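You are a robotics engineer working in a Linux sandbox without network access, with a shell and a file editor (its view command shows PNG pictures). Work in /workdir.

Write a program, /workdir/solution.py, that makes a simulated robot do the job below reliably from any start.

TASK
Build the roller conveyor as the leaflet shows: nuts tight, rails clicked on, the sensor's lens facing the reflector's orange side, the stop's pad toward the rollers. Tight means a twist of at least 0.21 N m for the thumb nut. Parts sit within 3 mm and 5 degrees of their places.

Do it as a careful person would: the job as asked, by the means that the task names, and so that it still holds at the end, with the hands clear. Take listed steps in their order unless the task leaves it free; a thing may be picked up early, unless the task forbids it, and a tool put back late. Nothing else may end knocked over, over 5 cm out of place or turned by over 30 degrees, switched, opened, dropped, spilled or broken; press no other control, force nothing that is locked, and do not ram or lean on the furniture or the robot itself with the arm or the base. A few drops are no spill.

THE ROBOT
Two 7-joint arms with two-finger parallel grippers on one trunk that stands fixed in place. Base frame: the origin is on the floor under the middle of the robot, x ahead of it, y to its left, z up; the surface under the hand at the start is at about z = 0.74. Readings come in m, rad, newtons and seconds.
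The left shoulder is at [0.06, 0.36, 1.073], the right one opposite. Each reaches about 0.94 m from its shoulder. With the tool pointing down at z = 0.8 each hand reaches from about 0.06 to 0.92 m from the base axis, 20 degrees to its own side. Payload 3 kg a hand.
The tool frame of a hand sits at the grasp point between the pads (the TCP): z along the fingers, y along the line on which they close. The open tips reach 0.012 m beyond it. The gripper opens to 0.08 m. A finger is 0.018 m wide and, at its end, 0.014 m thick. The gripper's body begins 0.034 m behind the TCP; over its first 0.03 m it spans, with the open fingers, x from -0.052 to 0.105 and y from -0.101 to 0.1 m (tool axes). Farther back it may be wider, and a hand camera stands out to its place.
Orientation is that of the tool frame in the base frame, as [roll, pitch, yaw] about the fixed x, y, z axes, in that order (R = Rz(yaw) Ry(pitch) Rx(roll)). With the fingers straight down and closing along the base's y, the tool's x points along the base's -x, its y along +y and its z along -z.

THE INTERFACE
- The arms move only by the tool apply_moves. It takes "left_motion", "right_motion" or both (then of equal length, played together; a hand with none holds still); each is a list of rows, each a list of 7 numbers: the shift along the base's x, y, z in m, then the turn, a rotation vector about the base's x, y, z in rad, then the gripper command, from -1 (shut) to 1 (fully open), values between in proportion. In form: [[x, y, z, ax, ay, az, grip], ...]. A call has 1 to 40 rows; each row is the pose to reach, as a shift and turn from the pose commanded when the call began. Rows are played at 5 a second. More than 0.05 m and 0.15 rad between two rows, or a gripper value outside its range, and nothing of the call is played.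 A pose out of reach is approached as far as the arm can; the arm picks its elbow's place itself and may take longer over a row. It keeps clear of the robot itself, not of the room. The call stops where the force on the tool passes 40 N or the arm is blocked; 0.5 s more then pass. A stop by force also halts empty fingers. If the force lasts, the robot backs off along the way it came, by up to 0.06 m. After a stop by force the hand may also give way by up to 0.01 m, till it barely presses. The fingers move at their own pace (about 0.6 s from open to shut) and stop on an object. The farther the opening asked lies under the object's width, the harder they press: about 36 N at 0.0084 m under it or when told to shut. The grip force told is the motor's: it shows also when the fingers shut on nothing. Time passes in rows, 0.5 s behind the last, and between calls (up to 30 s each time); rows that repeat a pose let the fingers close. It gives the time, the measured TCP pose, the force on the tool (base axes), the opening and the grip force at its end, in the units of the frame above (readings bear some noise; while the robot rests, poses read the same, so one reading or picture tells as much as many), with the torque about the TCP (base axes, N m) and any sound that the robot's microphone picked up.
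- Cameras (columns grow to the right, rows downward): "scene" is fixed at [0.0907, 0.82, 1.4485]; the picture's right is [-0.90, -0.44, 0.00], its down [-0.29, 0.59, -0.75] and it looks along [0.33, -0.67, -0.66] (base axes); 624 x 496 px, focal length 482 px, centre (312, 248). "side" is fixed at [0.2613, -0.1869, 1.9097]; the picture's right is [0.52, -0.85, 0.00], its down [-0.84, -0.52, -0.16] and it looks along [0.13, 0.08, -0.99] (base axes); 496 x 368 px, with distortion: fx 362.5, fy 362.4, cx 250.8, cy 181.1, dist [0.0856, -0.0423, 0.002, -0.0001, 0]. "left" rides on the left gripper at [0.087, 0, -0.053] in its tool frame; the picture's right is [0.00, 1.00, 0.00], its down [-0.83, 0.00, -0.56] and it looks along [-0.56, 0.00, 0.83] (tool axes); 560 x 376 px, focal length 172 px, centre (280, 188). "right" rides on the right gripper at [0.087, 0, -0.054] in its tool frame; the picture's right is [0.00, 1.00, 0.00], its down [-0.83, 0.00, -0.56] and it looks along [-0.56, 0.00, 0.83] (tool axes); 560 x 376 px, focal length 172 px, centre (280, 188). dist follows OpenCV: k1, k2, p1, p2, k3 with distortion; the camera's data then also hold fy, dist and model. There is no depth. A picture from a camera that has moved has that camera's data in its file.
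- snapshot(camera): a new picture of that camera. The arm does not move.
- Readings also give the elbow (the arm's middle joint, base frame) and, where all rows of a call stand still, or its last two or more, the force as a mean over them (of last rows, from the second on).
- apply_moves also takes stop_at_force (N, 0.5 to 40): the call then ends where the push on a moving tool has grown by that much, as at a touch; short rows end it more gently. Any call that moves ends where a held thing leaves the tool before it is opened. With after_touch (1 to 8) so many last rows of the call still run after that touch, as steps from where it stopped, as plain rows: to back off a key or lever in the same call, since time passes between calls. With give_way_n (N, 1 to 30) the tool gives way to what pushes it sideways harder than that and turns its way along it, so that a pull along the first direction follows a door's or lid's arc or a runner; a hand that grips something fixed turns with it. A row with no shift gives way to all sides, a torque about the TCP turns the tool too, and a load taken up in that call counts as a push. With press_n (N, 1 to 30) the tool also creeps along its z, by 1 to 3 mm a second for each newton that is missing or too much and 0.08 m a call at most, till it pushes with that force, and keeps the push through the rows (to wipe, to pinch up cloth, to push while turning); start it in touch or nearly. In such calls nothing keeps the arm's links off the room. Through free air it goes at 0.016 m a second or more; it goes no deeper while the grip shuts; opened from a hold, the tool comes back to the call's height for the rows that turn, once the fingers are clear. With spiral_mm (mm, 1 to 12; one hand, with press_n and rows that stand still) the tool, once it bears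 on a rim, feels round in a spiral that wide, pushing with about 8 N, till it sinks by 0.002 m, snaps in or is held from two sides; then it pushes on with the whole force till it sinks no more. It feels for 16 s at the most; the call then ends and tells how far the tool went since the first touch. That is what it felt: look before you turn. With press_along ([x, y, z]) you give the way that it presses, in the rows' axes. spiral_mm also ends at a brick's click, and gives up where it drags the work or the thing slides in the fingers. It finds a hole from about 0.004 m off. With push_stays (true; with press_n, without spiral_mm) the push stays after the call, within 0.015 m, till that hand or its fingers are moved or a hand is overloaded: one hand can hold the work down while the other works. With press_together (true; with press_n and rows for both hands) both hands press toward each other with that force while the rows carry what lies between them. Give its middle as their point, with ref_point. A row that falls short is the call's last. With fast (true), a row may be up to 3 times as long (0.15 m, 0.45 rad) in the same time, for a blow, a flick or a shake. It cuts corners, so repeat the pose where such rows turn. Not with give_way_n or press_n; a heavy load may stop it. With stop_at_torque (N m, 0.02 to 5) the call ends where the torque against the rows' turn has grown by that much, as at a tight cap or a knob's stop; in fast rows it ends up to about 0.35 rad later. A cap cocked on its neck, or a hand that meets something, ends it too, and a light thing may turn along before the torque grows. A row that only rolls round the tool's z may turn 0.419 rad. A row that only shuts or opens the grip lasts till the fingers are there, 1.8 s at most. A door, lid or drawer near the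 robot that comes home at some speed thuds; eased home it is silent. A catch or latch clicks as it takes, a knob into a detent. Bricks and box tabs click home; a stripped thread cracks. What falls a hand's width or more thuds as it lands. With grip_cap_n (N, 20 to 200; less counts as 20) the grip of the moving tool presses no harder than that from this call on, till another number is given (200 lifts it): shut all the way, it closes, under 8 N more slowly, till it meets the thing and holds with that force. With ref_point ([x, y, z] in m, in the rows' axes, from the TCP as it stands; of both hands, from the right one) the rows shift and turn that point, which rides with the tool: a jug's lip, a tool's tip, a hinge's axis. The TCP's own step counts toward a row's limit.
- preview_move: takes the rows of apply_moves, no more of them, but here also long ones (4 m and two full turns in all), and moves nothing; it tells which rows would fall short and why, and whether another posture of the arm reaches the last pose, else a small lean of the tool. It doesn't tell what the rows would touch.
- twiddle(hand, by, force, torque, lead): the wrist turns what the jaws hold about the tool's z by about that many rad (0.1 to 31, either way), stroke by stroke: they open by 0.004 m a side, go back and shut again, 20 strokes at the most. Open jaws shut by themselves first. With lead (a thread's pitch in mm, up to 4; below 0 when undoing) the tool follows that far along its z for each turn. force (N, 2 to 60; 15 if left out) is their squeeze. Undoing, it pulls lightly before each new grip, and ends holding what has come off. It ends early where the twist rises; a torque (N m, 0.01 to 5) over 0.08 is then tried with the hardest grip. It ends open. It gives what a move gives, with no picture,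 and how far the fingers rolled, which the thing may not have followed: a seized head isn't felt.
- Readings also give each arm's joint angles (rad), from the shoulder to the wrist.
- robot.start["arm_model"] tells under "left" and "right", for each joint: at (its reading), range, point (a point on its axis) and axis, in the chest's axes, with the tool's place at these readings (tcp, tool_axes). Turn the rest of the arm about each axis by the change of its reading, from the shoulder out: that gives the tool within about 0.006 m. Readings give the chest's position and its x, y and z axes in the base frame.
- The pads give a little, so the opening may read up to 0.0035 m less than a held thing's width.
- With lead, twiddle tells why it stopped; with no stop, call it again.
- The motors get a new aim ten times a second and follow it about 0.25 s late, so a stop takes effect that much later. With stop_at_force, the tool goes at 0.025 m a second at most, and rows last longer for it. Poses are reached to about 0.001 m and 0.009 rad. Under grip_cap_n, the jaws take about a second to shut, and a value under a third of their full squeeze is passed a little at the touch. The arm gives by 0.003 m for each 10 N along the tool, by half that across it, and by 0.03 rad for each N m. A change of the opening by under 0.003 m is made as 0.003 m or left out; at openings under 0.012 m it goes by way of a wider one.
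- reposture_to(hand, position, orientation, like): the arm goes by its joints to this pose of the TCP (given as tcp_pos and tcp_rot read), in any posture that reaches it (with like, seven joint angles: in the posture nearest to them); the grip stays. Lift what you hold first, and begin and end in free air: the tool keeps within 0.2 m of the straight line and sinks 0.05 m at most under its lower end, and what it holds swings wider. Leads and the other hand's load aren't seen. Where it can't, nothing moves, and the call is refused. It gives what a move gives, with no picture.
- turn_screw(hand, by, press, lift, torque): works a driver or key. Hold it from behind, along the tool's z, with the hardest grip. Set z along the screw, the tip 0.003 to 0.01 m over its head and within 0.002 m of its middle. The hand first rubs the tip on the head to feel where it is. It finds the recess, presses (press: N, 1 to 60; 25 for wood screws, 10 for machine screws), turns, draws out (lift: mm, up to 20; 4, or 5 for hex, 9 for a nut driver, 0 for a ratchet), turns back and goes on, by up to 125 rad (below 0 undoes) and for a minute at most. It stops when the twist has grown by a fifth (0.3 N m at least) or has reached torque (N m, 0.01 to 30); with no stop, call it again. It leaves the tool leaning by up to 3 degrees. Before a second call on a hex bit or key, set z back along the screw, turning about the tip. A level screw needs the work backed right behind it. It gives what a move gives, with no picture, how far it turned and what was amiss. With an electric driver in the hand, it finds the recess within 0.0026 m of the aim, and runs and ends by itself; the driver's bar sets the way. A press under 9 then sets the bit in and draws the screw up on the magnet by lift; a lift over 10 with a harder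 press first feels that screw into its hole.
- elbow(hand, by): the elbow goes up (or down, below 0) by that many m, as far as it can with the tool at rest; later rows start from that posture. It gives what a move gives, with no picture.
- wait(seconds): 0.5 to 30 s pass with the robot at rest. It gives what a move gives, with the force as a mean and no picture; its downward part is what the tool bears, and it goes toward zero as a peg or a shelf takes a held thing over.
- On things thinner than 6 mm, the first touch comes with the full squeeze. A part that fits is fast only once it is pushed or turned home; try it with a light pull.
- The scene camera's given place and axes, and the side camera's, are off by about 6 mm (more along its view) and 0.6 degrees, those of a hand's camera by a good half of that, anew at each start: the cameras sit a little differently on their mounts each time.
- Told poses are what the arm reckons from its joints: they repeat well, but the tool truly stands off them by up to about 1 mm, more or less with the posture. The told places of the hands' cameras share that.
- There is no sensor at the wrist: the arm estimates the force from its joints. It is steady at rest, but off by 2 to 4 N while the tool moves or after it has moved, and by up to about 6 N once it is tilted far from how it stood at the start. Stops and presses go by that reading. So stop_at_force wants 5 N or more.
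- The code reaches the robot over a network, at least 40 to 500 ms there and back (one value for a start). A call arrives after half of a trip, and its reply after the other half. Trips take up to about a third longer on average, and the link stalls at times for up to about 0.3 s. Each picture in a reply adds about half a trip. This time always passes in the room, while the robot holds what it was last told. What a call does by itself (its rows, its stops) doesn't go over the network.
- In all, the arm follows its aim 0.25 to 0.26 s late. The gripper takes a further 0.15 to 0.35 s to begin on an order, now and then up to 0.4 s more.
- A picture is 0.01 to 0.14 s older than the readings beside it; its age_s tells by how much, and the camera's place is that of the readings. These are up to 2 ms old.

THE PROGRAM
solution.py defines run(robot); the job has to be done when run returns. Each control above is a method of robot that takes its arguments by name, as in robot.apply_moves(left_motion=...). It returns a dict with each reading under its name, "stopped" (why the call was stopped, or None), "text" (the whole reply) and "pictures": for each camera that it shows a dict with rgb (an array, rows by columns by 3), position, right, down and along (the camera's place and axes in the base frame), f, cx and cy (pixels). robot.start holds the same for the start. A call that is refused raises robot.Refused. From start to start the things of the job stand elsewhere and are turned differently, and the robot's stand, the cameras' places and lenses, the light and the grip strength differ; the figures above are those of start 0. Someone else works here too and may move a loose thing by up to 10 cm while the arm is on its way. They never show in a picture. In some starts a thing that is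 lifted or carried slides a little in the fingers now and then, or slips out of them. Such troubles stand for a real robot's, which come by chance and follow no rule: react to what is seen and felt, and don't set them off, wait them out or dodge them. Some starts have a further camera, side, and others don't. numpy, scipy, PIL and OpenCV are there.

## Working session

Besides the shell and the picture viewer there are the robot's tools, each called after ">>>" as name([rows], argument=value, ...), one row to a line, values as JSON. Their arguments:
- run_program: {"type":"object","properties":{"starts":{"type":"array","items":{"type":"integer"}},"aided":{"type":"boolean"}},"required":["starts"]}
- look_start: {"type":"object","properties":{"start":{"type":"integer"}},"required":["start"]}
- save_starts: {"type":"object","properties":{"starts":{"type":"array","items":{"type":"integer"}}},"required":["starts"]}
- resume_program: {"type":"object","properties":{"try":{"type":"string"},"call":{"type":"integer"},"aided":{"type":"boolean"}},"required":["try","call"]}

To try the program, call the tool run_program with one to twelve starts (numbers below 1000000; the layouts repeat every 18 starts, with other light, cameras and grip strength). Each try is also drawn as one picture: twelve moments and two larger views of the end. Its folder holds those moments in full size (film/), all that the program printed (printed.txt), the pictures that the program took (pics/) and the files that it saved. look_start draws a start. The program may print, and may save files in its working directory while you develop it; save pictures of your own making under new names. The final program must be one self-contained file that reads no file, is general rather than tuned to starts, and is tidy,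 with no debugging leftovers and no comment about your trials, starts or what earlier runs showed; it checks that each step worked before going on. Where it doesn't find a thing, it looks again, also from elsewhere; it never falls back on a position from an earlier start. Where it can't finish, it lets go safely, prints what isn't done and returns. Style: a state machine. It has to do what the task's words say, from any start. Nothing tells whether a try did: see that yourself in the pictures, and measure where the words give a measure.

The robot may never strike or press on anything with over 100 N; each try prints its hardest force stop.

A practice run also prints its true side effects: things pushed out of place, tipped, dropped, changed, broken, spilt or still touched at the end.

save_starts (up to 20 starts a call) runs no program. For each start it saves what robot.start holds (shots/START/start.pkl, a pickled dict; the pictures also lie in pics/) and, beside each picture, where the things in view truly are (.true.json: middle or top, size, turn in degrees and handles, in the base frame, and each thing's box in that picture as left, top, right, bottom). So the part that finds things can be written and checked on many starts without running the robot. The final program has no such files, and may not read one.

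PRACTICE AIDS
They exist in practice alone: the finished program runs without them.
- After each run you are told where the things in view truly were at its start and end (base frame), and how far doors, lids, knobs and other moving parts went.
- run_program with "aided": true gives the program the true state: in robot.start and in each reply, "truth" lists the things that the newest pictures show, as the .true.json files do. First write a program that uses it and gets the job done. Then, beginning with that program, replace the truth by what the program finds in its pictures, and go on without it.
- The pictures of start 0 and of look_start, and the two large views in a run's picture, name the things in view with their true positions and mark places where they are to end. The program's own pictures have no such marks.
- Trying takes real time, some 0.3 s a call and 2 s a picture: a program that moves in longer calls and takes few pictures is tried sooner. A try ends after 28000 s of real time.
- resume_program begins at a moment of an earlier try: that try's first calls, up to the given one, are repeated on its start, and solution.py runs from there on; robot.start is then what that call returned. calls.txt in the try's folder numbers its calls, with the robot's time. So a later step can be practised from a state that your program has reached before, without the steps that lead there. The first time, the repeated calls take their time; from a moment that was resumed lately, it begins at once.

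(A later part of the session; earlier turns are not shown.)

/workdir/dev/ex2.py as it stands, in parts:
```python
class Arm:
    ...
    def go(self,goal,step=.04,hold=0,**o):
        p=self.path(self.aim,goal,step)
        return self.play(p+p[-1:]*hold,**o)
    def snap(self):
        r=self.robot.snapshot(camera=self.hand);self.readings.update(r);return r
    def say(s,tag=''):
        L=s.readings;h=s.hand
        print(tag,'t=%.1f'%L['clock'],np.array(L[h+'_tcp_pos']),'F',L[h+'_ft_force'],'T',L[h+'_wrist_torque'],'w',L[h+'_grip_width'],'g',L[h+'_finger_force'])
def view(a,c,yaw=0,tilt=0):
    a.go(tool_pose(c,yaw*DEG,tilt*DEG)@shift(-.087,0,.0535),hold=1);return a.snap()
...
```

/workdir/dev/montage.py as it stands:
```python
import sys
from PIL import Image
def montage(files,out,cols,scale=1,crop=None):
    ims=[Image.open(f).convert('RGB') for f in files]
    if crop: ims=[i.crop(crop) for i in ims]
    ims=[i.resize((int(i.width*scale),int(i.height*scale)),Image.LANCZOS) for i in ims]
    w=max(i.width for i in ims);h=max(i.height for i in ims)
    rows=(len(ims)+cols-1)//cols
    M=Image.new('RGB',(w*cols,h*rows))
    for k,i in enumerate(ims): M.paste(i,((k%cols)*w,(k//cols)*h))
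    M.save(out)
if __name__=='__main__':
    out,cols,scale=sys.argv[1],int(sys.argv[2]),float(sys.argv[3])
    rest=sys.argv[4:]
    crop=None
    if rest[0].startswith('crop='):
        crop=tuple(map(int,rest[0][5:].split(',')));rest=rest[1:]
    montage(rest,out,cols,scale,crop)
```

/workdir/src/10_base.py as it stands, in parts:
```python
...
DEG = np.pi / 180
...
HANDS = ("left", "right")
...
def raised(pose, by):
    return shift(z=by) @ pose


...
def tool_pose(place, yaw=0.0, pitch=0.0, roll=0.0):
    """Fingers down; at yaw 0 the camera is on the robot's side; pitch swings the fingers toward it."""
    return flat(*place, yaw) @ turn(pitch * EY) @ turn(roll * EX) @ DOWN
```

```bash
cd /workdir && cat src/10_base.py dev/ex2.py dev/rough.py - > solution.py <<'E'
def lookat(a,target,dist,yaw,tilt):
    T=tool_pose((0,0,0),yaw*DEG,tilt*DEG)
    d=T[:3,:3]@np.array([-.25,0,.97])
    return view(a,np.array(target)-d*dist,yaw,tilt)
def pick(a,p,yaw,w):
    a.opening=w
    a.go(tool_pose((p[0],p[1],.9),yaw*DEG));a.go(tool_pose(p,yaw*DEG),.03,hold=1);a.snap()
    a.opening=0;a.go(a.aim,hold=3);a.say('grip');a.go(raised(a.aim,.12));a.say('lift');a.snap()
def put(a,p,yaw,w):
    a.go(tool_pose((p[0],p[1],.95),yaw*DEG));a.go(tool_pose(p,yaw*DEG),.03,hold=1)
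    a.opening=w;a.go(a.aim,hold=3);a.go(raised(a.aim,.12))
def run(robot):
    R=dict(robot.start);A={h:Arm(robot,R,h) for h in HANDS};l,r=A['left'],A['right']
    S=np.array([.5,-.1,1.0])
    l.go(tool_pose([.45,.3,1.05]))
    r.go(tool_pose(S,90*DEG));r.say('S');r.snap()
    lookat(l,S+(0,0,.03),.17,-90,-75)
    r.opening=.02;r.go(tool_pose(S,0));r.say('S');r.snap();l.snap()
    r.go(tool_pose(S,-80*DEG));r.say('S');r.snap();l.snap()
    lookat(l,S+(0,0,.10),.3,-90,-75)
    r.go(tool_pose(S,0));r.snap();l.snap()
    l.go(tool_pose([.45,.3,1.05],-90*DEG,-75*DEG))
    p=(.497,-.399,.7545)
    pick(r,p,3,.026)
    r.go(tool_pose(S,0));r.snap()
    lookat(l,S,.12,-90,-75)
    lookat(l,S,.12,-90,-110)
    lookat(l,S+(0,.15,0),.1,-90,-75)
    r.go(tool_pose(S,90*DEG));r.snap();l.snap()
    l.go(tool_pose([.45,.3,1.05],-90*DEG,-75*DEG))
    put(r,p,3,.026)
    p=(.64,-.185,.815)
    pick(r,p,-29,.035)
    r.go(tool_pose(S,0));r.snap()
    lookat(l,S-(0,0,.03),.13,-90,-75)
    lookat(l,S-(0,0,.03),.18,-90,-75)
    r.go(tool_pose(S,90*DEG));r.snap();l.snap()
    l.go(tool_pose([.45,.3,1.05],-90*DEG,-75*DEG))
    put(r,p,-29,.035)
    p=(.335,.005,.80)
    pick(r,p,88,.035)
    r.go(tool_pose(S,0));r.snap()
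    lookat(l,S-(0,0,.03),.13,-90,-75)
    lookat(l,S-(0,0,.03),.18,-90,-75)
    r.go(tool_pose(S,90*DEG));r.snap();l.snap()
    l.go(tool_pose([.45,.3,1.05],-90*DEG,-75*DEG))
    put(r,(.3,-.45,.8),88,.035)
    p=(.288,-.074,.765)
    pick(r,p,24,.045)
    r.go(tool_pose(S,0));r.snap()
    lookat(l,S,.14,-90,-75)
    lookat(l,S,.18,-90,-75)
    r.go(tool_pose(S,90*DEG));r.snap();l.snap()
E
```

```text
(no output)
```

>>> run_program(starts=[0], aided=true)

```text
start 0: the program ran to its end; ended at 121 s after 94 calls; force stops 3, the hardest at 45 N; side effects: none; picture: runs/009_start0/film.png
truly, at the start (base frame, m): side frame middle [0.475, 0.225, 0.766], turned 175.0 degrees; side frame middle [0.413, 0.431, 0.766], turned 132.0 degrees; steel roller middle [0.428, -0.189, 0.763], turned -6.0 degrees; steel roller middle [0.425, -0.323, 0.756], turned -77.0 degrees; steel roller middle [0.463, -0.002, 0.763], turned 73.0 degrees; steel roller middle [0.375, -0.498, 0.75], turned -97.0 degrees; rubber roller middle [0.307, -0.215, 0.75], turned 100.0 degrees; steel roller middle [0.522, -0.117, 0.763], turned 32.0 degrees; rubber roller middle [0.555, -0.246, 0.75], turned 96.0 degrees; steel roller middle [0.773, -0.24, 0.75], turned -150.0 degrees; light sensor middle [0.311, -0.063, 0.763], turned -66.0 degrees; reflector middle [0.64, -0.185, 0.782], turned 151.0 degrees; end stop middle [0.335, 0.005, 0.775], turned -92.0 degrees; thumb nut middle [0.294, 0.114, 0.749], turned -12.0 degrees; guide rail middle [0.497, -0.399, 0.749], turned 3.0 degrees; thumb nut middle [0.312, 0.051, 0.749], turned -107.0 degrees
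truly, at the end (base frame, m): side frame middle [0.475, 0.225, 0.766], turned 175.0 degrees; side frame middle [0.413, 0.431, 0.766], turned 132.0 degrees; steel roller middle [0.428, -0.189, 0.763], turned -6.0 degrees; steel roller middle [0.425, -0.323, 0.756], turned -77.0 degrees; steel roller middle [0.463, -0.002, 0.763], turned 73.0 degrees; steel roller middle [0.375, -0.498, 0.75], turned -97.0 degrees; rubber roller middle [0.307, -0.215, 0.75], turned 100.0 degrees; steel roller middle [0.522, -0.117, 0.763], turned 32.0 degrees; rubber roller middle [0.555, -0.246, 0.75], turned 96.0 degrees; steel roller middle [0.773, -0.24, 0.75], turned -150.0 degrees; light sensor middle [0.311, -0.063, 0.763], turned -66.0 degrees; reflector middle [0.637, -0.189, 0.782], turned 149.0 degrees; end stop middle [0.301, -0.449, 0.775], turned -94.0 degrees; thumb nut middle [0.294, 0.114, 0.749], turned -12.0 degrees; guide rail middle [0.5, -0.405, 0.749], turned 1.0 degrees; thumb nut middle [0.312, 0.051, 0.749], turned -107.0 degrees
S t=4.9 [ 0.4993 -0.1003  0.9995] F [-0.3, 1.3, -0.9] T [-0.13, -0.16, -0.12] w 0.0801 g 0.0
STOPPED stopped in row 13 (left hand): the force on the tool passed its limit at 44 N (the readings are from after the stop) (hand on the other arm); the commanded pose is now the measured one
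S t=12.6 [ 0.4928 -0.1     0.9979] F [-0.6, 1.8, -1.6] T [-0.12, 0.01, -0.1] w 0.02 g 0.0
STOPPED stopped in row 5 (left hand): the force on the tool passed its limit at 45 N (the readings are from after the stop) (hand on the other arm); the commanded pose is now the measured one
S t=14.3 [ 0.4851 -0.0955  0.9969] F [-0.8, 0.9, -2.0] T [-0.2, -0.16, -0.09] w 0.02 g 0.0
grip t=25.2 [ 0.4954 -0.4003  0.7558] F [0.2, 0.4, 0.3] T [-0.06, 0.2, 0.11] w 0.0112 g 36.3
lift t=26.5 [ 0.4952 -0.4001  0.8753] F [-1.1, 0.3, -3.3] T [0.04, -0.09, -0.17] w 0.0112 g 36.0
STOPPED stopped in row 10 (left hand): the force on the tool passed its limit at 40 N (the readings are from after the stop); the commanded pose is now the measured one
grip t=54.0 [ 0.6402 -0.1913  0.8156] F [-0.1, -0.1, -0.4] T [-0.05, -0.19, -0.01] w 0.0135 g 36.3
lift t=55.2 [ 0.6406 -0.1913  0.9359] F [-0.1, 1.2, -1.5] T [-0.08, 0.01, -0.1] w 0.0135 g 36.4
grip t=82.8 [ 0.3356 -0.0007  0.8008] F [-0.2, 1.3, 0.2] T [-0.03, -0.12, -0.02] w 0.0114 g 36.1
lift t=83.9 [ 0.3355 -0.0014  0.9208] F [0.0, 1.3, -1.7] T [-0.18, -0.06, -0.11] w 0.0114 g 35.6
grip t=110.0 [ 0.2889 -0.0795  0.903 ] F [-1.1, 0.3, -1.7] T [0.04, -0.16, -0.08] w 0.0 g 25.4
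lift t=111.2 [ 0.2888 -0.0802  1.0228] F [-0.4, 0.0, -1.8] T [0.01, -0.24, 0.01] w 0.0 g 26.2
```

```bash
cd /workdir && ls runs/009_start0/pics/*.png | xargs -n1 basename | tr '\n' ' '; tail -16 runs/009_start0/calls.txt | tr '\n' ';'; python3 dev/montage.py v/a.png 5 0.68 $(ls runs/009_start0/pics/*left.png | tail -n +2)
```

```text
000_left.png 000_right.png 000_scene.png 000_side.png 003_right.png 006_left.png 009_right.png 010_left.png 012_right.png 013_left.png 015_left.png 017_right.png 018_left.png 023_right.png 027_right.png 029_right.png 032_left.png 034_left.png 036_left.png 039_right.png 040_left.png 050_right.png 053_right.png 056_right.png 058_left.png 060_left.png 063_right.png 064_left.png 074_right.png 077_right.png 080_right.png 082_left.png 084_left.png 087_right.png 088_left.png 098_right.png 101_right.png 104_right.png 106_left.png 108_left.png 111_right.png 112_left.png 79 103.8 s apply_moves;80 106.4 s apply_moves;81 108.1 s apply_moves;82 108.2 s snapshot;83 110.0 s apply_moves;84 111.2 s apply_moves;85 111.3 s snapshot;86 113.3 s apply_moves;87 113.3 s snapshot;88 116.0 s apply_moves;89 116.0 s snapshot;90 117.2 s apply_moves;91 117.3 s snapshot;92 120.5 s apply_moves;93 120.6 s snapshot;94 120.7 s snapshot;
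```

View /workdir/v/a.png

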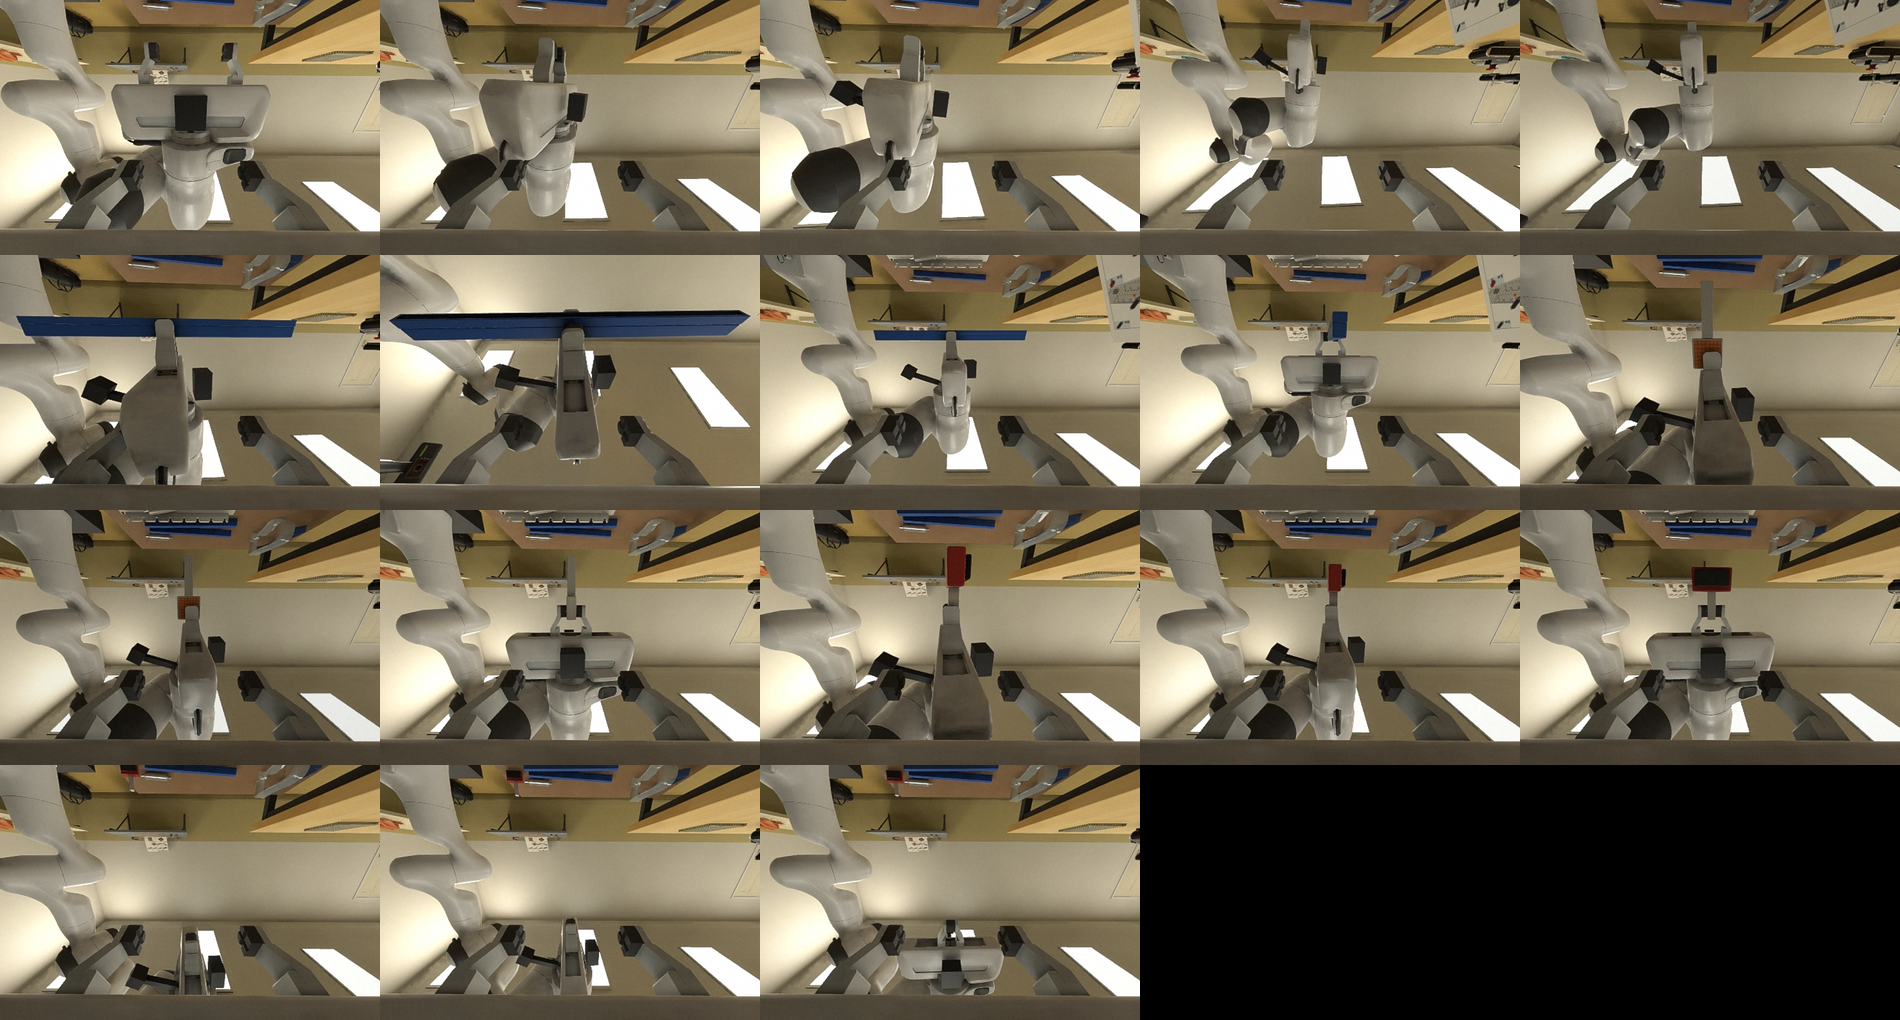

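```bash
cd /workdir && ls -la . src dev v runs | head -150 && cat src/10_base.py
```

```text
.:
total 52
drwxr-xr-x  9 agent agent 4096 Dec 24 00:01 .
drwxr-xr-x 22 root  root  4096 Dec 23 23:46 ..
drwxr-xr-x  2 agent agent 4096 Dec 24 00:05 dev
drwxr-xr-x  2 agent agent 4096 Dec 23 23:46 pics
drwxr-xr-x 24 agent agent 4096 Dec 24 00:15 runs
drwxr-xr-x 22 agent agent 4096 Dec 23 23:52 shots
-rw-r--r--  1 agent agent 8361 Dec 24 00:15 solution.py
drwxr-xr-x  2 agent agent 4096 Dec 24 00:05 src
drwxr-xr-x  3 agent agent 4096 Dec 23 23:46 start0
drwxr-xr-x  2 agent agent 4096 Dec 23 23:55 v

dev:
total 56
drwxr-xr-x 2 agent agent 4096 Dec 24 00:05 .
drwxr-xr-x 9 agent agent 4096 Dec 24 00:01 ..
-rw-r--r-- 1 agent agent  437 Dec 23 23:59 cal0.pkl
-rw-r--r-- 1 agent agent 3316 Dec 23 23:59 cal0.py
-rw-r--r-- 1 agent agent 2128 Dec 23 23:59 cal1.py
-rw-r--r-- 1 agent agent 2312 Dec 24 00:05 ex2.py
-rw-r--r-- 1 agent agent 2136 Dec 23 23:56 exlib.py
-rw-r--r-- 1 agent agent  927 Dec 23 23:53 geo.py
-rw-r--r-- 1 agent agent 1482 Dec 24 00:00 meas.py
-rw-r--r-- 1 agent agent  751 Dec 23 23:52 montage.py
-rw-r--r-- 1 agent agent  600 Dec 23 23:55 mrot.py
-rw-r--r-- 1 agent agent 1299 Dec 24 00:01 pf.py
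-rw-r--r-- 1 agent agent 1765 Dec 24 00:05 rough.py
-rw-r--r-- 1 agent agent  612 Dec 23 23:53 truths.py

runs:
total 96
drwxr-xr-x 24 agent agent 4096 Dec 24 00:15 .
drwxr-xr-x  9 agent agent 4096 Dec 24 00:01 ..
drwxr-xr-x  3 agent agent 4096 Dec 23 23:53 002_start2
drwxr-xr-x  4 agent agent 4096 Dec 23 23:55 003_start0
drwxr-xr-x  4 agent agent 4096 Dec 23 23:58 004_start0
drwxr-xr-x  4 agent agent 4096 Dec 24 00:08 006_start0
drwxr-xr-x  4 agent agent 4096 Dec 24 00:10 007_start1
drwxr-xr-x  4 agent agent 4096 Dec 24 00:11 007_start2
drwxr-xr-x  4 agent agent 4096 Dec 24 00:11 007_start3
drwxr-xr-x  4 agent agent 4096 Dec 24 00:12 007_start4
drwxr-xr-x  4 agent agent 4096 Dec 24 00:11 007_start5
drwxr-xr-x  4 agent agent 4096 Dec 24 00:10 007_start6
drwxr-xr-x  4 agent agent 4096 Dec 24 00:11 007_start7
drwxr-xr-x  4 agent agent 4096 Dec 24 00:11 007_start8
drwxr-xr-x  4 agent agent 4096 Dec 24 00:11 007_start9
drwxr-xr-x  4 agent agent 4096 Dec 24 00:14 008_start10
drwxr-xr-x  4 agent agent 4096 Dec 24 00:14 008_start11
drwxr-xr-x  4 agent agent 4096 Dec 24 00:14 008_start12
drwxr-xr-x  4 agent agent 4096 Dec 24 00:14 008_start13
drwxr-xr-x  4 agent agent 4096 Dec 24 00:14 008_start14
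drwxr-xr-x  4 agent agent 4096 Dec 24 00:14 008_start15
drwxr-xr-x  4 agent agent 4096 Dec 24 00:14 008_start16
drwxr-xr-x  4 agent agent 4096 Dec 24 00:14 008_start17
drwxr-xr-x  4 agent agent 4096 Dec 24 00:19 009_start0

src:
total 12
drwxr-xr-x 2 agent agent 4096 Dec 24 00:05 .
drwxr-xr-x 9 agent agent 4096 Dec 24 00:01 ..
-rw-r--r-- 1 agent agent 2179 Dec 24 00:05 10_base.py

v:
total 18428
drwxr-xr-x 2 agent agent    4096 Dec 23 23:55 .
drwxr-xr-x 9 agent agent    4096 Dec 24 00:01 ..
-rw-r--r-- 1 agent agent 2436369 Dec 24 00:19 a.png
-rw-r--r-- 1 agent agent 3117304 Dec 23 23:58 b.png
-rw-r--r-- 1 agent agent 1626637 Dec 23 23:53 l0.png
-rw-r--r-- 1 agent agent 3052147 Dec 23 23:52 m1.png
-rw-r--r-- 1 agent agent 2752449 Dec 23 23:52 m2.png
-rw-r--r-- 1 agent agent 2801553 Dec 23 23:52 m3.png
-rw-r--r-- 1 agent agent 1299903 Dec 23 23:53 r0.png
-rw-r--r-- 1 agent agent 1760966 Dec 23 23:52 s0.png
import itertools

import cv2
import numpy as np
from scipy import ndimage
from scipy.optimize import least_squares
from scipy.spatial import cKDTree
from scipy.spatial.transform import Rotation

MM = 0.001
DEG = np.pi / 180
EX, EY, EZ = np.eye(3)
HANDS = ("left", "right")


class StepFailed(Exception):
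    """A step did not work out; the state machine looks again and retries."""


# ---------------------------------------------------------------- poses (4 x 4)

def shift(x=0.0, y=0.0, z=0.0):
    pose = np.eye(4)
    pose[:3, 3] = x, y, z
    return pose


def turn(vector):
    pose = np.eye(4)
    pose[:3, :3] = cv2.Rodrigues(np.array(vector, float))[0]
    return pose


def flat(x, y, z, yaw=0.0):
    return shift(x, y, z) @ turn(yaw * EZ)


def inv(pose):
    back = np.eye(4)
    back[:3, :3] = pose[:3, :3].T
    back[:3, 3] = -pose[:3, :3].T @ pose[:3, 3]
    return back


def apply(pose, points):
    return np.asarray(points, float) @ pose[:3, :3].T + pose[:3, 3]


def place_of(pose):
    return pose[:3, 3].copy()


def turn_of(pose):
    return Rotation.from_matrix(pose[:3, :3]).as_rotvec()


def yaw_of(pose):
    """The part of a pose's turn that is about the vertical."""
    return np.arctan2(pose[1, 0] - pose[0, 1], pose[0, 0] + pose[1, 1])


def nudged(pose, step):
    """The pose shifted by step[:3] and turned by step[3:] about its own origin, in base axes."""
    out = turn(step[3:6]) @ pose
    out[:3, 3] = pose[:3, 3] + step[:3]
    return out


def gap_between(start, goal):
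    """The step that nudges start onto goal."""
    return np.r_[goal[:3, 3] - start[:3, 3], turn_of(goal @ inv(start))]


def raised(pose, by):
    return shift(z=by) @ pose


def wrap(angle, period=2 * np.pi):
    return (angle + period / 2) % period - period / 2


def norm(vectors):
    return np.linalg.norm(vectors, axis=-1)


def unit(vectors):
    return vectors / (norm(vectors)[..., None] + 1e-12)


DOWN = turn(np.pi * EY)


def tool_pose(place, yaw=0.0, pitch=0.0, roll=0.0):
    """Fingers down; at yaw 0 the camera is on the robot's side; pitch swings the fingers toward it."""
    return flat(*place, yaw) @ turn(pitch * EY) @ turn(roll * EX) @ DOWN
```

```bash
cd /workdir && cat dev/ex2.py dev/rough.py dev/geo.py dev/cal0.py dev/cal1.py dev/meas.py dev/truths.py dev/montage.py
```

```text
class Arm:
    def __init__(self, robot, readings, hand):
        self.robot, self.readings, self.hand = robot, readings, hand
        self.side = 1 if hand == "left" else -1
        self.shoulder=np.array([.06,.36*self.side,1.073])
        self.aim = self.pose
        self.opening = 0.08 if readings[hand+'_finger_force']<5 else 0
    @property
    def pose(self):
        pose = shift(*self.readings[self.hand+"_tcp_pos"])
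        pose[:3, :3] = Rotation.from_euler("xyz", self.readings[self.hand+"_tcp_rot"]).as_matrix()
        return pose
    def coordinates(self, pose):
        upright = pose @ DOWN
        out = pose[:3, 3] - self.shoulder
        middle = np.arctan2(out[1], out[0]) - self.side * np.pi / 4
        yaw = middle + wrap(yaw_of(upright) - middle)
        return np.r_[pose[:3, 3], turn_of(upright @ turn(-yaw * EZ))[:2], yaw]
    def path(self, start, goal, step):
        a, b = self.coordinates(start), self.coordinates(goal)
        count = int(max(1, np.ceil(norm((b - a)[:3]) / step), np.ceil(norm((b - a)[3:]) / 0.125)))
        steps = [a + (b - a) * k / count for k in range(1, count + 1)]
        return [shift(*s[:3]) @ turn([s[3], s[4], 0]) @ turn(s[5] * EZ) @ DOWN for s in steps]
    def play(self, poses, **options):
        while poses:
            part, poses = poses[:20], poses[20:]
            rows = [[*map(float, gap_between(self.aim, pose)), self.opening / 0.04 - 1] for pose in part]
            r=self.robot.apply_moves(**{self.hand + "_motion": rows}, **options)
            self.readings.update(r)
            self.aim = part[-1]
            if r['stopped']:
                print('STOPPED',r['stopped']);self.aim=self.pose;break
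        return r
    def go(self,goal,step=.04,hold=0,**o):
        p=self.path(self.aim,goal,step)
        return self.play(p+p[-1:]*hold,**o)
    def snap(self):
        r=self.robot.snapshot(camera=self.hand);self.readings.update(r);return r
    def say(s,tag=''):
        L=s.readings;h=s.hand
        print(tag,'t=%.1f'%L['clock'],np.array(L[h+'_tcp_pos']),'F',L[h+'_ft_force'],'T',L[h+'_wrist_torque'],'w',L[h+'_grip_width'],'g',L[h+'_finger_force'])
def view(a,c,yaw=0,tilt=0):
    a.go(tool_pose(c,yaw*DEG,tilt*DEG)@shift(-.087,0,.0535),hold=1);return a.snap()
np.set_printoptions(precision=4,suppress=True,linewidth=200)
import cv2
from scipy import ndimage as ndi
from scipy.spatial import cKDTree
PITCH=.0127
def proj(p,X):
    X=np.asarray(X,float)-p['position']
    z=X@p['along']
    return np.stack([p['cx']+p['f']*(X@p['right'])/z,p['cy']+p['f']*(X@p['down'])/z],-1)
def ortho(p,x0,x1,y0,y1,z,res,img=None):
    xs=np.arange(x0,x1,res);ys=np.arange(y0,y1,res)
    X=np.stack([*np.meshgrid(xs,ys,indexing='ij'),np.full((len(xs),len(ys)),z)],-1)
    uv=proj(p,X).astype(np.float32); dep=(X-p['position'])@p['along']
    uv[dep<.01]=-99
    im=cv2.remap(p['rgb'] if img is None else img,uv[...,0],uv[...,1],cv2.INTER_CUBIC)
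    ok=(uv[...,0]>2)&(uv[...,0]<557)&(uv[...,1]>2)&(uv[...,1]<330)
    return im,ok,X,dep
def dots(p,z,box,res=.001):
    im,ok,X,dep=ortho(p,*box,z,res,p['rgb'].astype(np.float32).mean(2))
    a=cv2.GaussianBlur(im,(0,0),1.4);b=cv2.GaussianBlur(im,(0,0),4)
    s=(b-a)/(b+8)
    ok=ndi.binary_erosion(ok,iterations=5)
    pk=(s==ndi.maximum_filter(s,9))&(s>.03)&ok&(dep<.42)
    P=X[pk][:,:2]
    pr=cKDTree(P).query_pairs(PITCH*1.15,output_type='ndarray');d=P[pr[:,0]]-P[pr[:,1]]
    g=np.linalg.norm(d,axis=1)>PITCH*.87;pr=pr[g];e=np.exp(4j*np.arctan2(d[g,1],d[g,0]))
    acc=np.zeros(len(P),complex);np.add.at(acc,pr[:,0],e);np.add.at(acc,pr[:,1],e)
    g=np.abs(acc)>2.5
    return P[g],acc[g],ok&(dep<.42)
def rough(d):
    box=(.25,.95,-.45,.5);S=0
    for h in('left','right'):
        P,acc,ok=dots(d['pictures'][h],.7527,box)
        m=-.25*ok/12.7**2
        ij=np.round((P-(box[0],box[2]))*1000).astype(int);m[ij[:,0],ij[:,1]]+=1
        S=S+m
    B=cv2.boxFilter(S,-1,(394,229),normalize=False);B=2*B-cv2.boxFilter(S,-1,(424,289),normalize=False)
    i,j=np.unravel_index(B.argmax(),B.shape)
    return np.array([box[0]+i/1000,box[2]+j/1000,0])
import numpy as np, json, pickle, cv2
from PIL import Image
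np.set_printoptions(precision=4,suppress=True,linewidth=200)
def load(path):
    p=json.load(open(path.replace('.png','.json')))
    for k in('position','right','down','along'): p[k]=np.array(p[k])
    p['rgb']=np.array(Image.open(path).convert('RGB'))
    return p
def ray(p,u,v):
    d=p['along']+p['right']*(u-p['cx'])/p['f']+p['down']*(v-p['cy'])/p['f']
    return d/np.linalg.norm(d)
def onz(p,u,v,z):
    d=ray(p,u,v); return p['position']+d*(z-p['position'][2])/d[2]
def proj(p,X):
    X=np.asarray(X,float)-p['position']
    z=X@p['along']
    return np.stack([p['cx']+p['f']*(X@p['right'])/z,p['cy']+p['f']*(X@p['down'])/z],-1)
def tri(obs):
    A=np.zeros((3,3));b=np.zeros(3)
    for p,u,v in obs:
        d=ray(p,u,v);M=np.eye(3)-np.outer(d,d);A+=M;b+=M@p['position']
    X=np.linalg.solve(A,b)
    return X,[np.round(proj(p,X)-(u,v),1) for p,u,v in obs]
from geo import *
import glob,sys
from scipy import ndimage as ndi
from scipy.optimize import least_squares
from scipy.spatial.transform import Rotation as Rot
def ortho(p,x0,x1,y0,y1,z,res,img=None):
    xs=np.arange(x0,x1,res);ys=np.arange(y0,y1,res)
    X=np.stack([*np.meshgrid(xs,ys,indexing='ij'),np.full((len(xs),len(ys)),z)],-1)
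    uv=proj(p,X).astype(np.float32); dep=(X-p['position'])@p['along']
    uv[dep<.01]=-99
    im=cv2.remap(p['rgb'] if img is None else img,uv[...,0],uv[...,1],cv2.INTER_CUBIC)
    ok=(uv[...,0]>2)&(uv[...,0]<557)&(uv[...,1]>2)&(uv[...,1]<330)
    return im,ok,X,dep
def holes(p,box,z=.753):
    res=.0005
    im,ok,X,dep=ortho(p,*box,z,res,p['rgb'].astype(np.float32).mean(2))
    a=cv2.GaussianBlur(im,(0,0),3);b=cv2.GaussianBlur(im,(0,0),9)
    s=(b-a)/(b+5)
    ok=ndi.binary_erosion(ok,iterations=10)
    pk=(s==ndi.maximum_filter(s,13))&(s>.25)&ok&(dep<.26)
    pk[[0,-1]]=0;pk[:,[0,-1]]=0
    i,j=np.nonzero(pk)
    di=.5*(s[i-1,j]-s[i+1,j])/(s[i-1,j]+s[i+1,j]-2*s[i,j]);dj=.5*(s[i,j-1]-s[i,j+1])/(s[i,j-1]+s[i,j+1]-2*s[i,j])
    P=X[i,j]+np.stack([di*res,dj*res,0*di],1)
    return P,proj(p,P)
def corr(p,c):
    q=dict(p);A=np.stack([p['right'],p['down'],p['along']],1)
    q['position']=p['position']+A@c[:3];A=A@Rot.from_rotvec(c[3:6]).as_matrix()
    q['right'],q['down'],q['along']=A.T
    if len(c)>6: q['f']=p['f']+c[6];q['cx']=p['cx']+c[7];q['cy']=p['cy']+c[8]
    return q
if __name__=='__main__':
  out={}
  for h in('left','right'):
    fs=sorted(glob.glob(f'../runs/004_start0/pics/*{h}.png'))
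    ps=[load(f) for f in fs]
    H=[holes(p,(.375,.6,-.22,.165)) for p in ps]
    pitch=.0127
    keep=[k for k in range(len(ps)) if len(H[k][0])>60]
    for k in keep:
        P=H[k][0];z=np.exp(2j*np.pi*P[:,:2]/pitch).mean(0);print(fs[k][-13:],len(P),np.abs(z),np.angle(z)/2/np.pi*12.7)
    P=H[keep[2]][0];o=np.angle(np.exp(2j*np.pi*P[:,:2]/pitch).mean(0))/2/np.pi*pitch
    o+=np.round((np.array([.49,-.03])-o)/pitch)*pitch
    for free in (0,1):
      x=np.r_[np.zeros(6),0,-.5,-.5,o,.753,0,pitch]
      def model(x,ij):
        c,s=np.cos(x[12]),np.sin(x[12])
        return np.c_[x[9:11]+x[13]*ij@np.array([[c,s],[-s,c]]),np.full(len(ij),x[11])]
      for it,tol in enumerate((.005,.003,.002,.001,.001)):
        M=[]
        for k in keep:
            q=corr(ps[k],x[:9]);P=np.array([onz(q,u,v,x[11]) for u,v in H[k][1]])
            c,s=np.cos(x[12]),np.sin(x[12])
            ij=np.round((P[:,:2]-x[9:11])@np.array([[c,-s],[s,c]])/x[13]);g=np.linalg.norm(model(x,ij)-P,axis=1)<tol
            M.append((k,ij[g],H[k][1][g]))
        idx=[0,1,2,3,4,5,9,10,11,12]+([6,7,8,13] if free else [])
        def res(y):
            z=x.copy();z[idx]=y
            return np.concatenate([(proj(corr(ps[k],z[:9]),model(z,ij))-uv).ravel() for k,ij,uv in M])
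        r=least_squares(res,x[idx],loss='soft_l1',f_scale=.3,x_scale='jac');x[idx]=r.x
      print(h,'t',x[:3]*1000,'r',np.degrees(x[3:6]),'f',x[6:9],'plate',x[9:12]*1000,np.degrees(x[12]),x[13]*1000,'rms',np.sqrt(np.mean(r.fun**2)))
      if not free: out[h]=x.copy()
    for k,ij,uv in M:
        q=corr(ps[k],x[:9]);P=np.array([onz(q,u,v,x[11]) for u,v in uv]);d=(P-model(x,ij))*1000
        print(fs[k][-13:],len(ij),d.mean(0)[:2],d.std(0)[:2],ij.min(0),ij.max(0))
  pickle.dump(out,open('cal0.pkl','wb'))
from cal0 import *
def lattice(P,pitch=.0127):
    P=P[:,:2]
    d=np.linalg.norm(P[:,None]-P[None],axis=2)
    ph=np.exp(2j*np.pi*P/pitch)
    W=(d<.04)
    sc=((W@ph)*ph.conj()).real.sum(1);k=sc.argmax()
    Hm=np.array([[1/pitch,0,-P[k,0]/pitch],[0,1/pitch,-P[k,1]/pitch],[0,0,1]])
    for r in(.04,.07,.12,.2,.5,.5):
        q=cv2.perspectiveTransform(P[None],Hm)[0];ij=np.round(q)
        g=(d[k]<r)&(np.abs(q-ij).max(1)<(.12 if r<.5 else .07))
        Hm,_=cv2.findHomography(P[g],ij[g])
    return ij,g
def model(x,ij):
    c,s=np.cos(x[12]),np.sin(x[12])
    return np.c_[x[9:11]+(x[13:15]*ij)@np.array([[c,s],[-s,c]]),np.full(len(ij),x[11])]
out={}
for h in('left','right'):
    fs=sorted(glob.glob(f'../runs/004_start0/pics/*{h}.png'))
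    ps=[load(f) for f in fs];c0=np.array([0,0,0,0,0,0.] if h=='left' else [0,.006,.003,0,0,0])
    M=[]
    o=np.array([.4999,-.0289])
    for k,p in enumerate(ps):
        P,uv=holes(corr(p,c0),(.365,.625,-.235,.18))
        if len(P)<100: continue
        ij,g=lattice(P);ij=ij[g]+(.5,0);P=P[g];uv=uv[g]
        if len(P)<80: continue
        off=np.median((P[:,:2]-o)/.0127-ij,0);ij+=np.round(off)
        M.append((k,ij,uv))
    for free in (0,0,1,2):
        x=np.r_[np.zeros(6),0,-.5,-.5,o,.753,0,.0127,.0127]
        idx=[0,1,2,3,4,5,9,10,11,12]+([13,14] if free else [])+([6,7,8] if free==2 else [])
        def res(y):
            z=x.copy();z[idx]=y
            return np.concatenate([(proj(corr(ps[k],z[:9]),model(z,ij))-uv).ravel() for k,ij,uv in M])
        r=least_squares(res,x[idx],loss='soft_l1',f_scale=.3,x_scale='jac');x[idx]=r.x
        print(h,'t',x[:3]*1000,'r',np.degrees(x[3:6]),'f',x[6:9],'plate',x[9:12]*1000,np.degrees(x[12]).round(3),x[13:15]*1000,'rms',np.sqrt(np.mean(r.fun**2)).round(3))
        if free==0: out[h]=x.copy()
        for k,ij,uv in M:
            q=corr(ps[k],x[:9]);P=np.array([onz(q,u,v,x[11]) for u,v in uv]);d=(P-model(x,ij))*1000
            ij+=np.round(d.mean(0)[:2]/12.7)
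            if free==2: print(fs[k][-13:],len(ij),d.mean(0)[:2].round(2),d.std(0)[:2].round(2),ij.min(0),ij.max(0))
pickle.dump(out,open('cal0.pkl','wb'))
from cal0 import *
from PIL import ImageDraw
CAL=pickle.load(open('/workdir/dev/cal0.pkl','rb'))
def L(n,run='004_start0'):
    f=glob.glob(f'/workdir/runs/{run}/pics/{n:03d}_*.png')[0];h='left' if 'left' in f else 'right'
    q=corr(load(f),CAL[h][:9]);q['position']=q['position']-CAL[h][9:12]+(.5,-.03,.7527);return q
def plane(p,o,a,b,ar,br,res=.00015,tick=10,gain=1):
    "a -> right, b -> down; ranges in mm"
    o,a,b=map(np.array,(o,a,b))
    A,B=np.meshgrid(np.arange(ar[0]/1000,ar[1]/1000,res),np.arange(br[0]/1000,br[1]/1000,res))
    uv=proj(p,o+A[...,None]*a+B[...,None]*b).astype(np.float32)
    im=cv2.remap(p['rgb'],uv[...,0],uv[...,1],cv2.INTER_CUBIC)
    im=Image.fromarray(np.uint8(np.clip(255*(im/255.)**(1/gain),0,255)));d=ImageDraw.Draw(im)
    xs=range(int(np.ceil(ar[0]/tick))*tick,int(ar[1]),tick);ys=range(int(np.ceil(br[0]/tick))*tick,int(br[1]),tick)
    for x in xs:
        u=(x-ar[0])/1000/res;d.text((u-5,0),str(x),fill=(255,255,0))
        for y in ys:
            v=(y-br[0])/1000/res;d.line([u-2,v,u+2,v],fill=(0,255,0));d.line([u,v-2,u,v+2],fill=(0,255,0))
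    for y in ys: d.text((0,(y-br[0])/1000/res-5),str(y),fill=(255,255,0))
    return im
def stack(rows,out):
    W=max(sum(i.width+4 for i in r) for r in rows);H=sum(max(i.height for i in r)+4 for r in rows)
    M=Image.new('RGB',(W,H));y=0
    for r in rows:
        x=0
        for i in r: M.paste(i,(x,y));x+=i.width+4
        y+=max(i.height for i in r)+4
    M.save('/workdir/v/'+out)
import json,glob,sys
def truth(s):
    out=[]
    for f in sorted(glob.glob(f'/workdir/shots/{s}/pics/*.true.json')):
        for t in json.load(open(f))['things']:
            t=dict(t);t.pop('box',None)
            if t not in out: out.append(t)
    return sorted(out,key=lambda t:t['name'])
if __name__=='__main__':
    for s in sys.argv[1:]:
        print('==',s)
        for t in truth(s):
            ex={k:v for k,v in t.items() if k not in('name','centre','size','yaw','tilt','foot_top_z')}
            print(t['name'][:7],*t['centre'],int(t['yaw']),t['tilt'],ex if ex else '',end=' | ')
        print()
import sys
from PIL import Image
def montage(files,out,cols,scale=1,crop=None):
    ims=[Image.open(f).convert('RGB') for f in files]
    if crop: ims=[i.crop(crop) for i in ims]
    ims=[i.resize((int(i.width*scale),int(i.height*scale)),Image.LANCZOS) for i in ims]
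    w=max(i.width for i in ims);h=max(i.height for i in ims)
    rows=(len(ims)+cols-1)//cols
    M=Image.new('RGB',(w*cols,h*rows))
    for k,i in enumerate(ims): M.paste(i,((k%cols)*w,(k//cols)*h))
    M.save(out)
if __name__=='__main__':
    out,cols,scale=sys.argv[1],int(sys.argv[2]),float(sys.argv[3])
    rest=sys.argv[4:]
    crop=None
    if rest[0].startswith('crop='):
        crop=tuple(map(int,rest[0][5:].split(',')));rest=rest[1:]
    montage(rest,out,cols,scale,crop)
```

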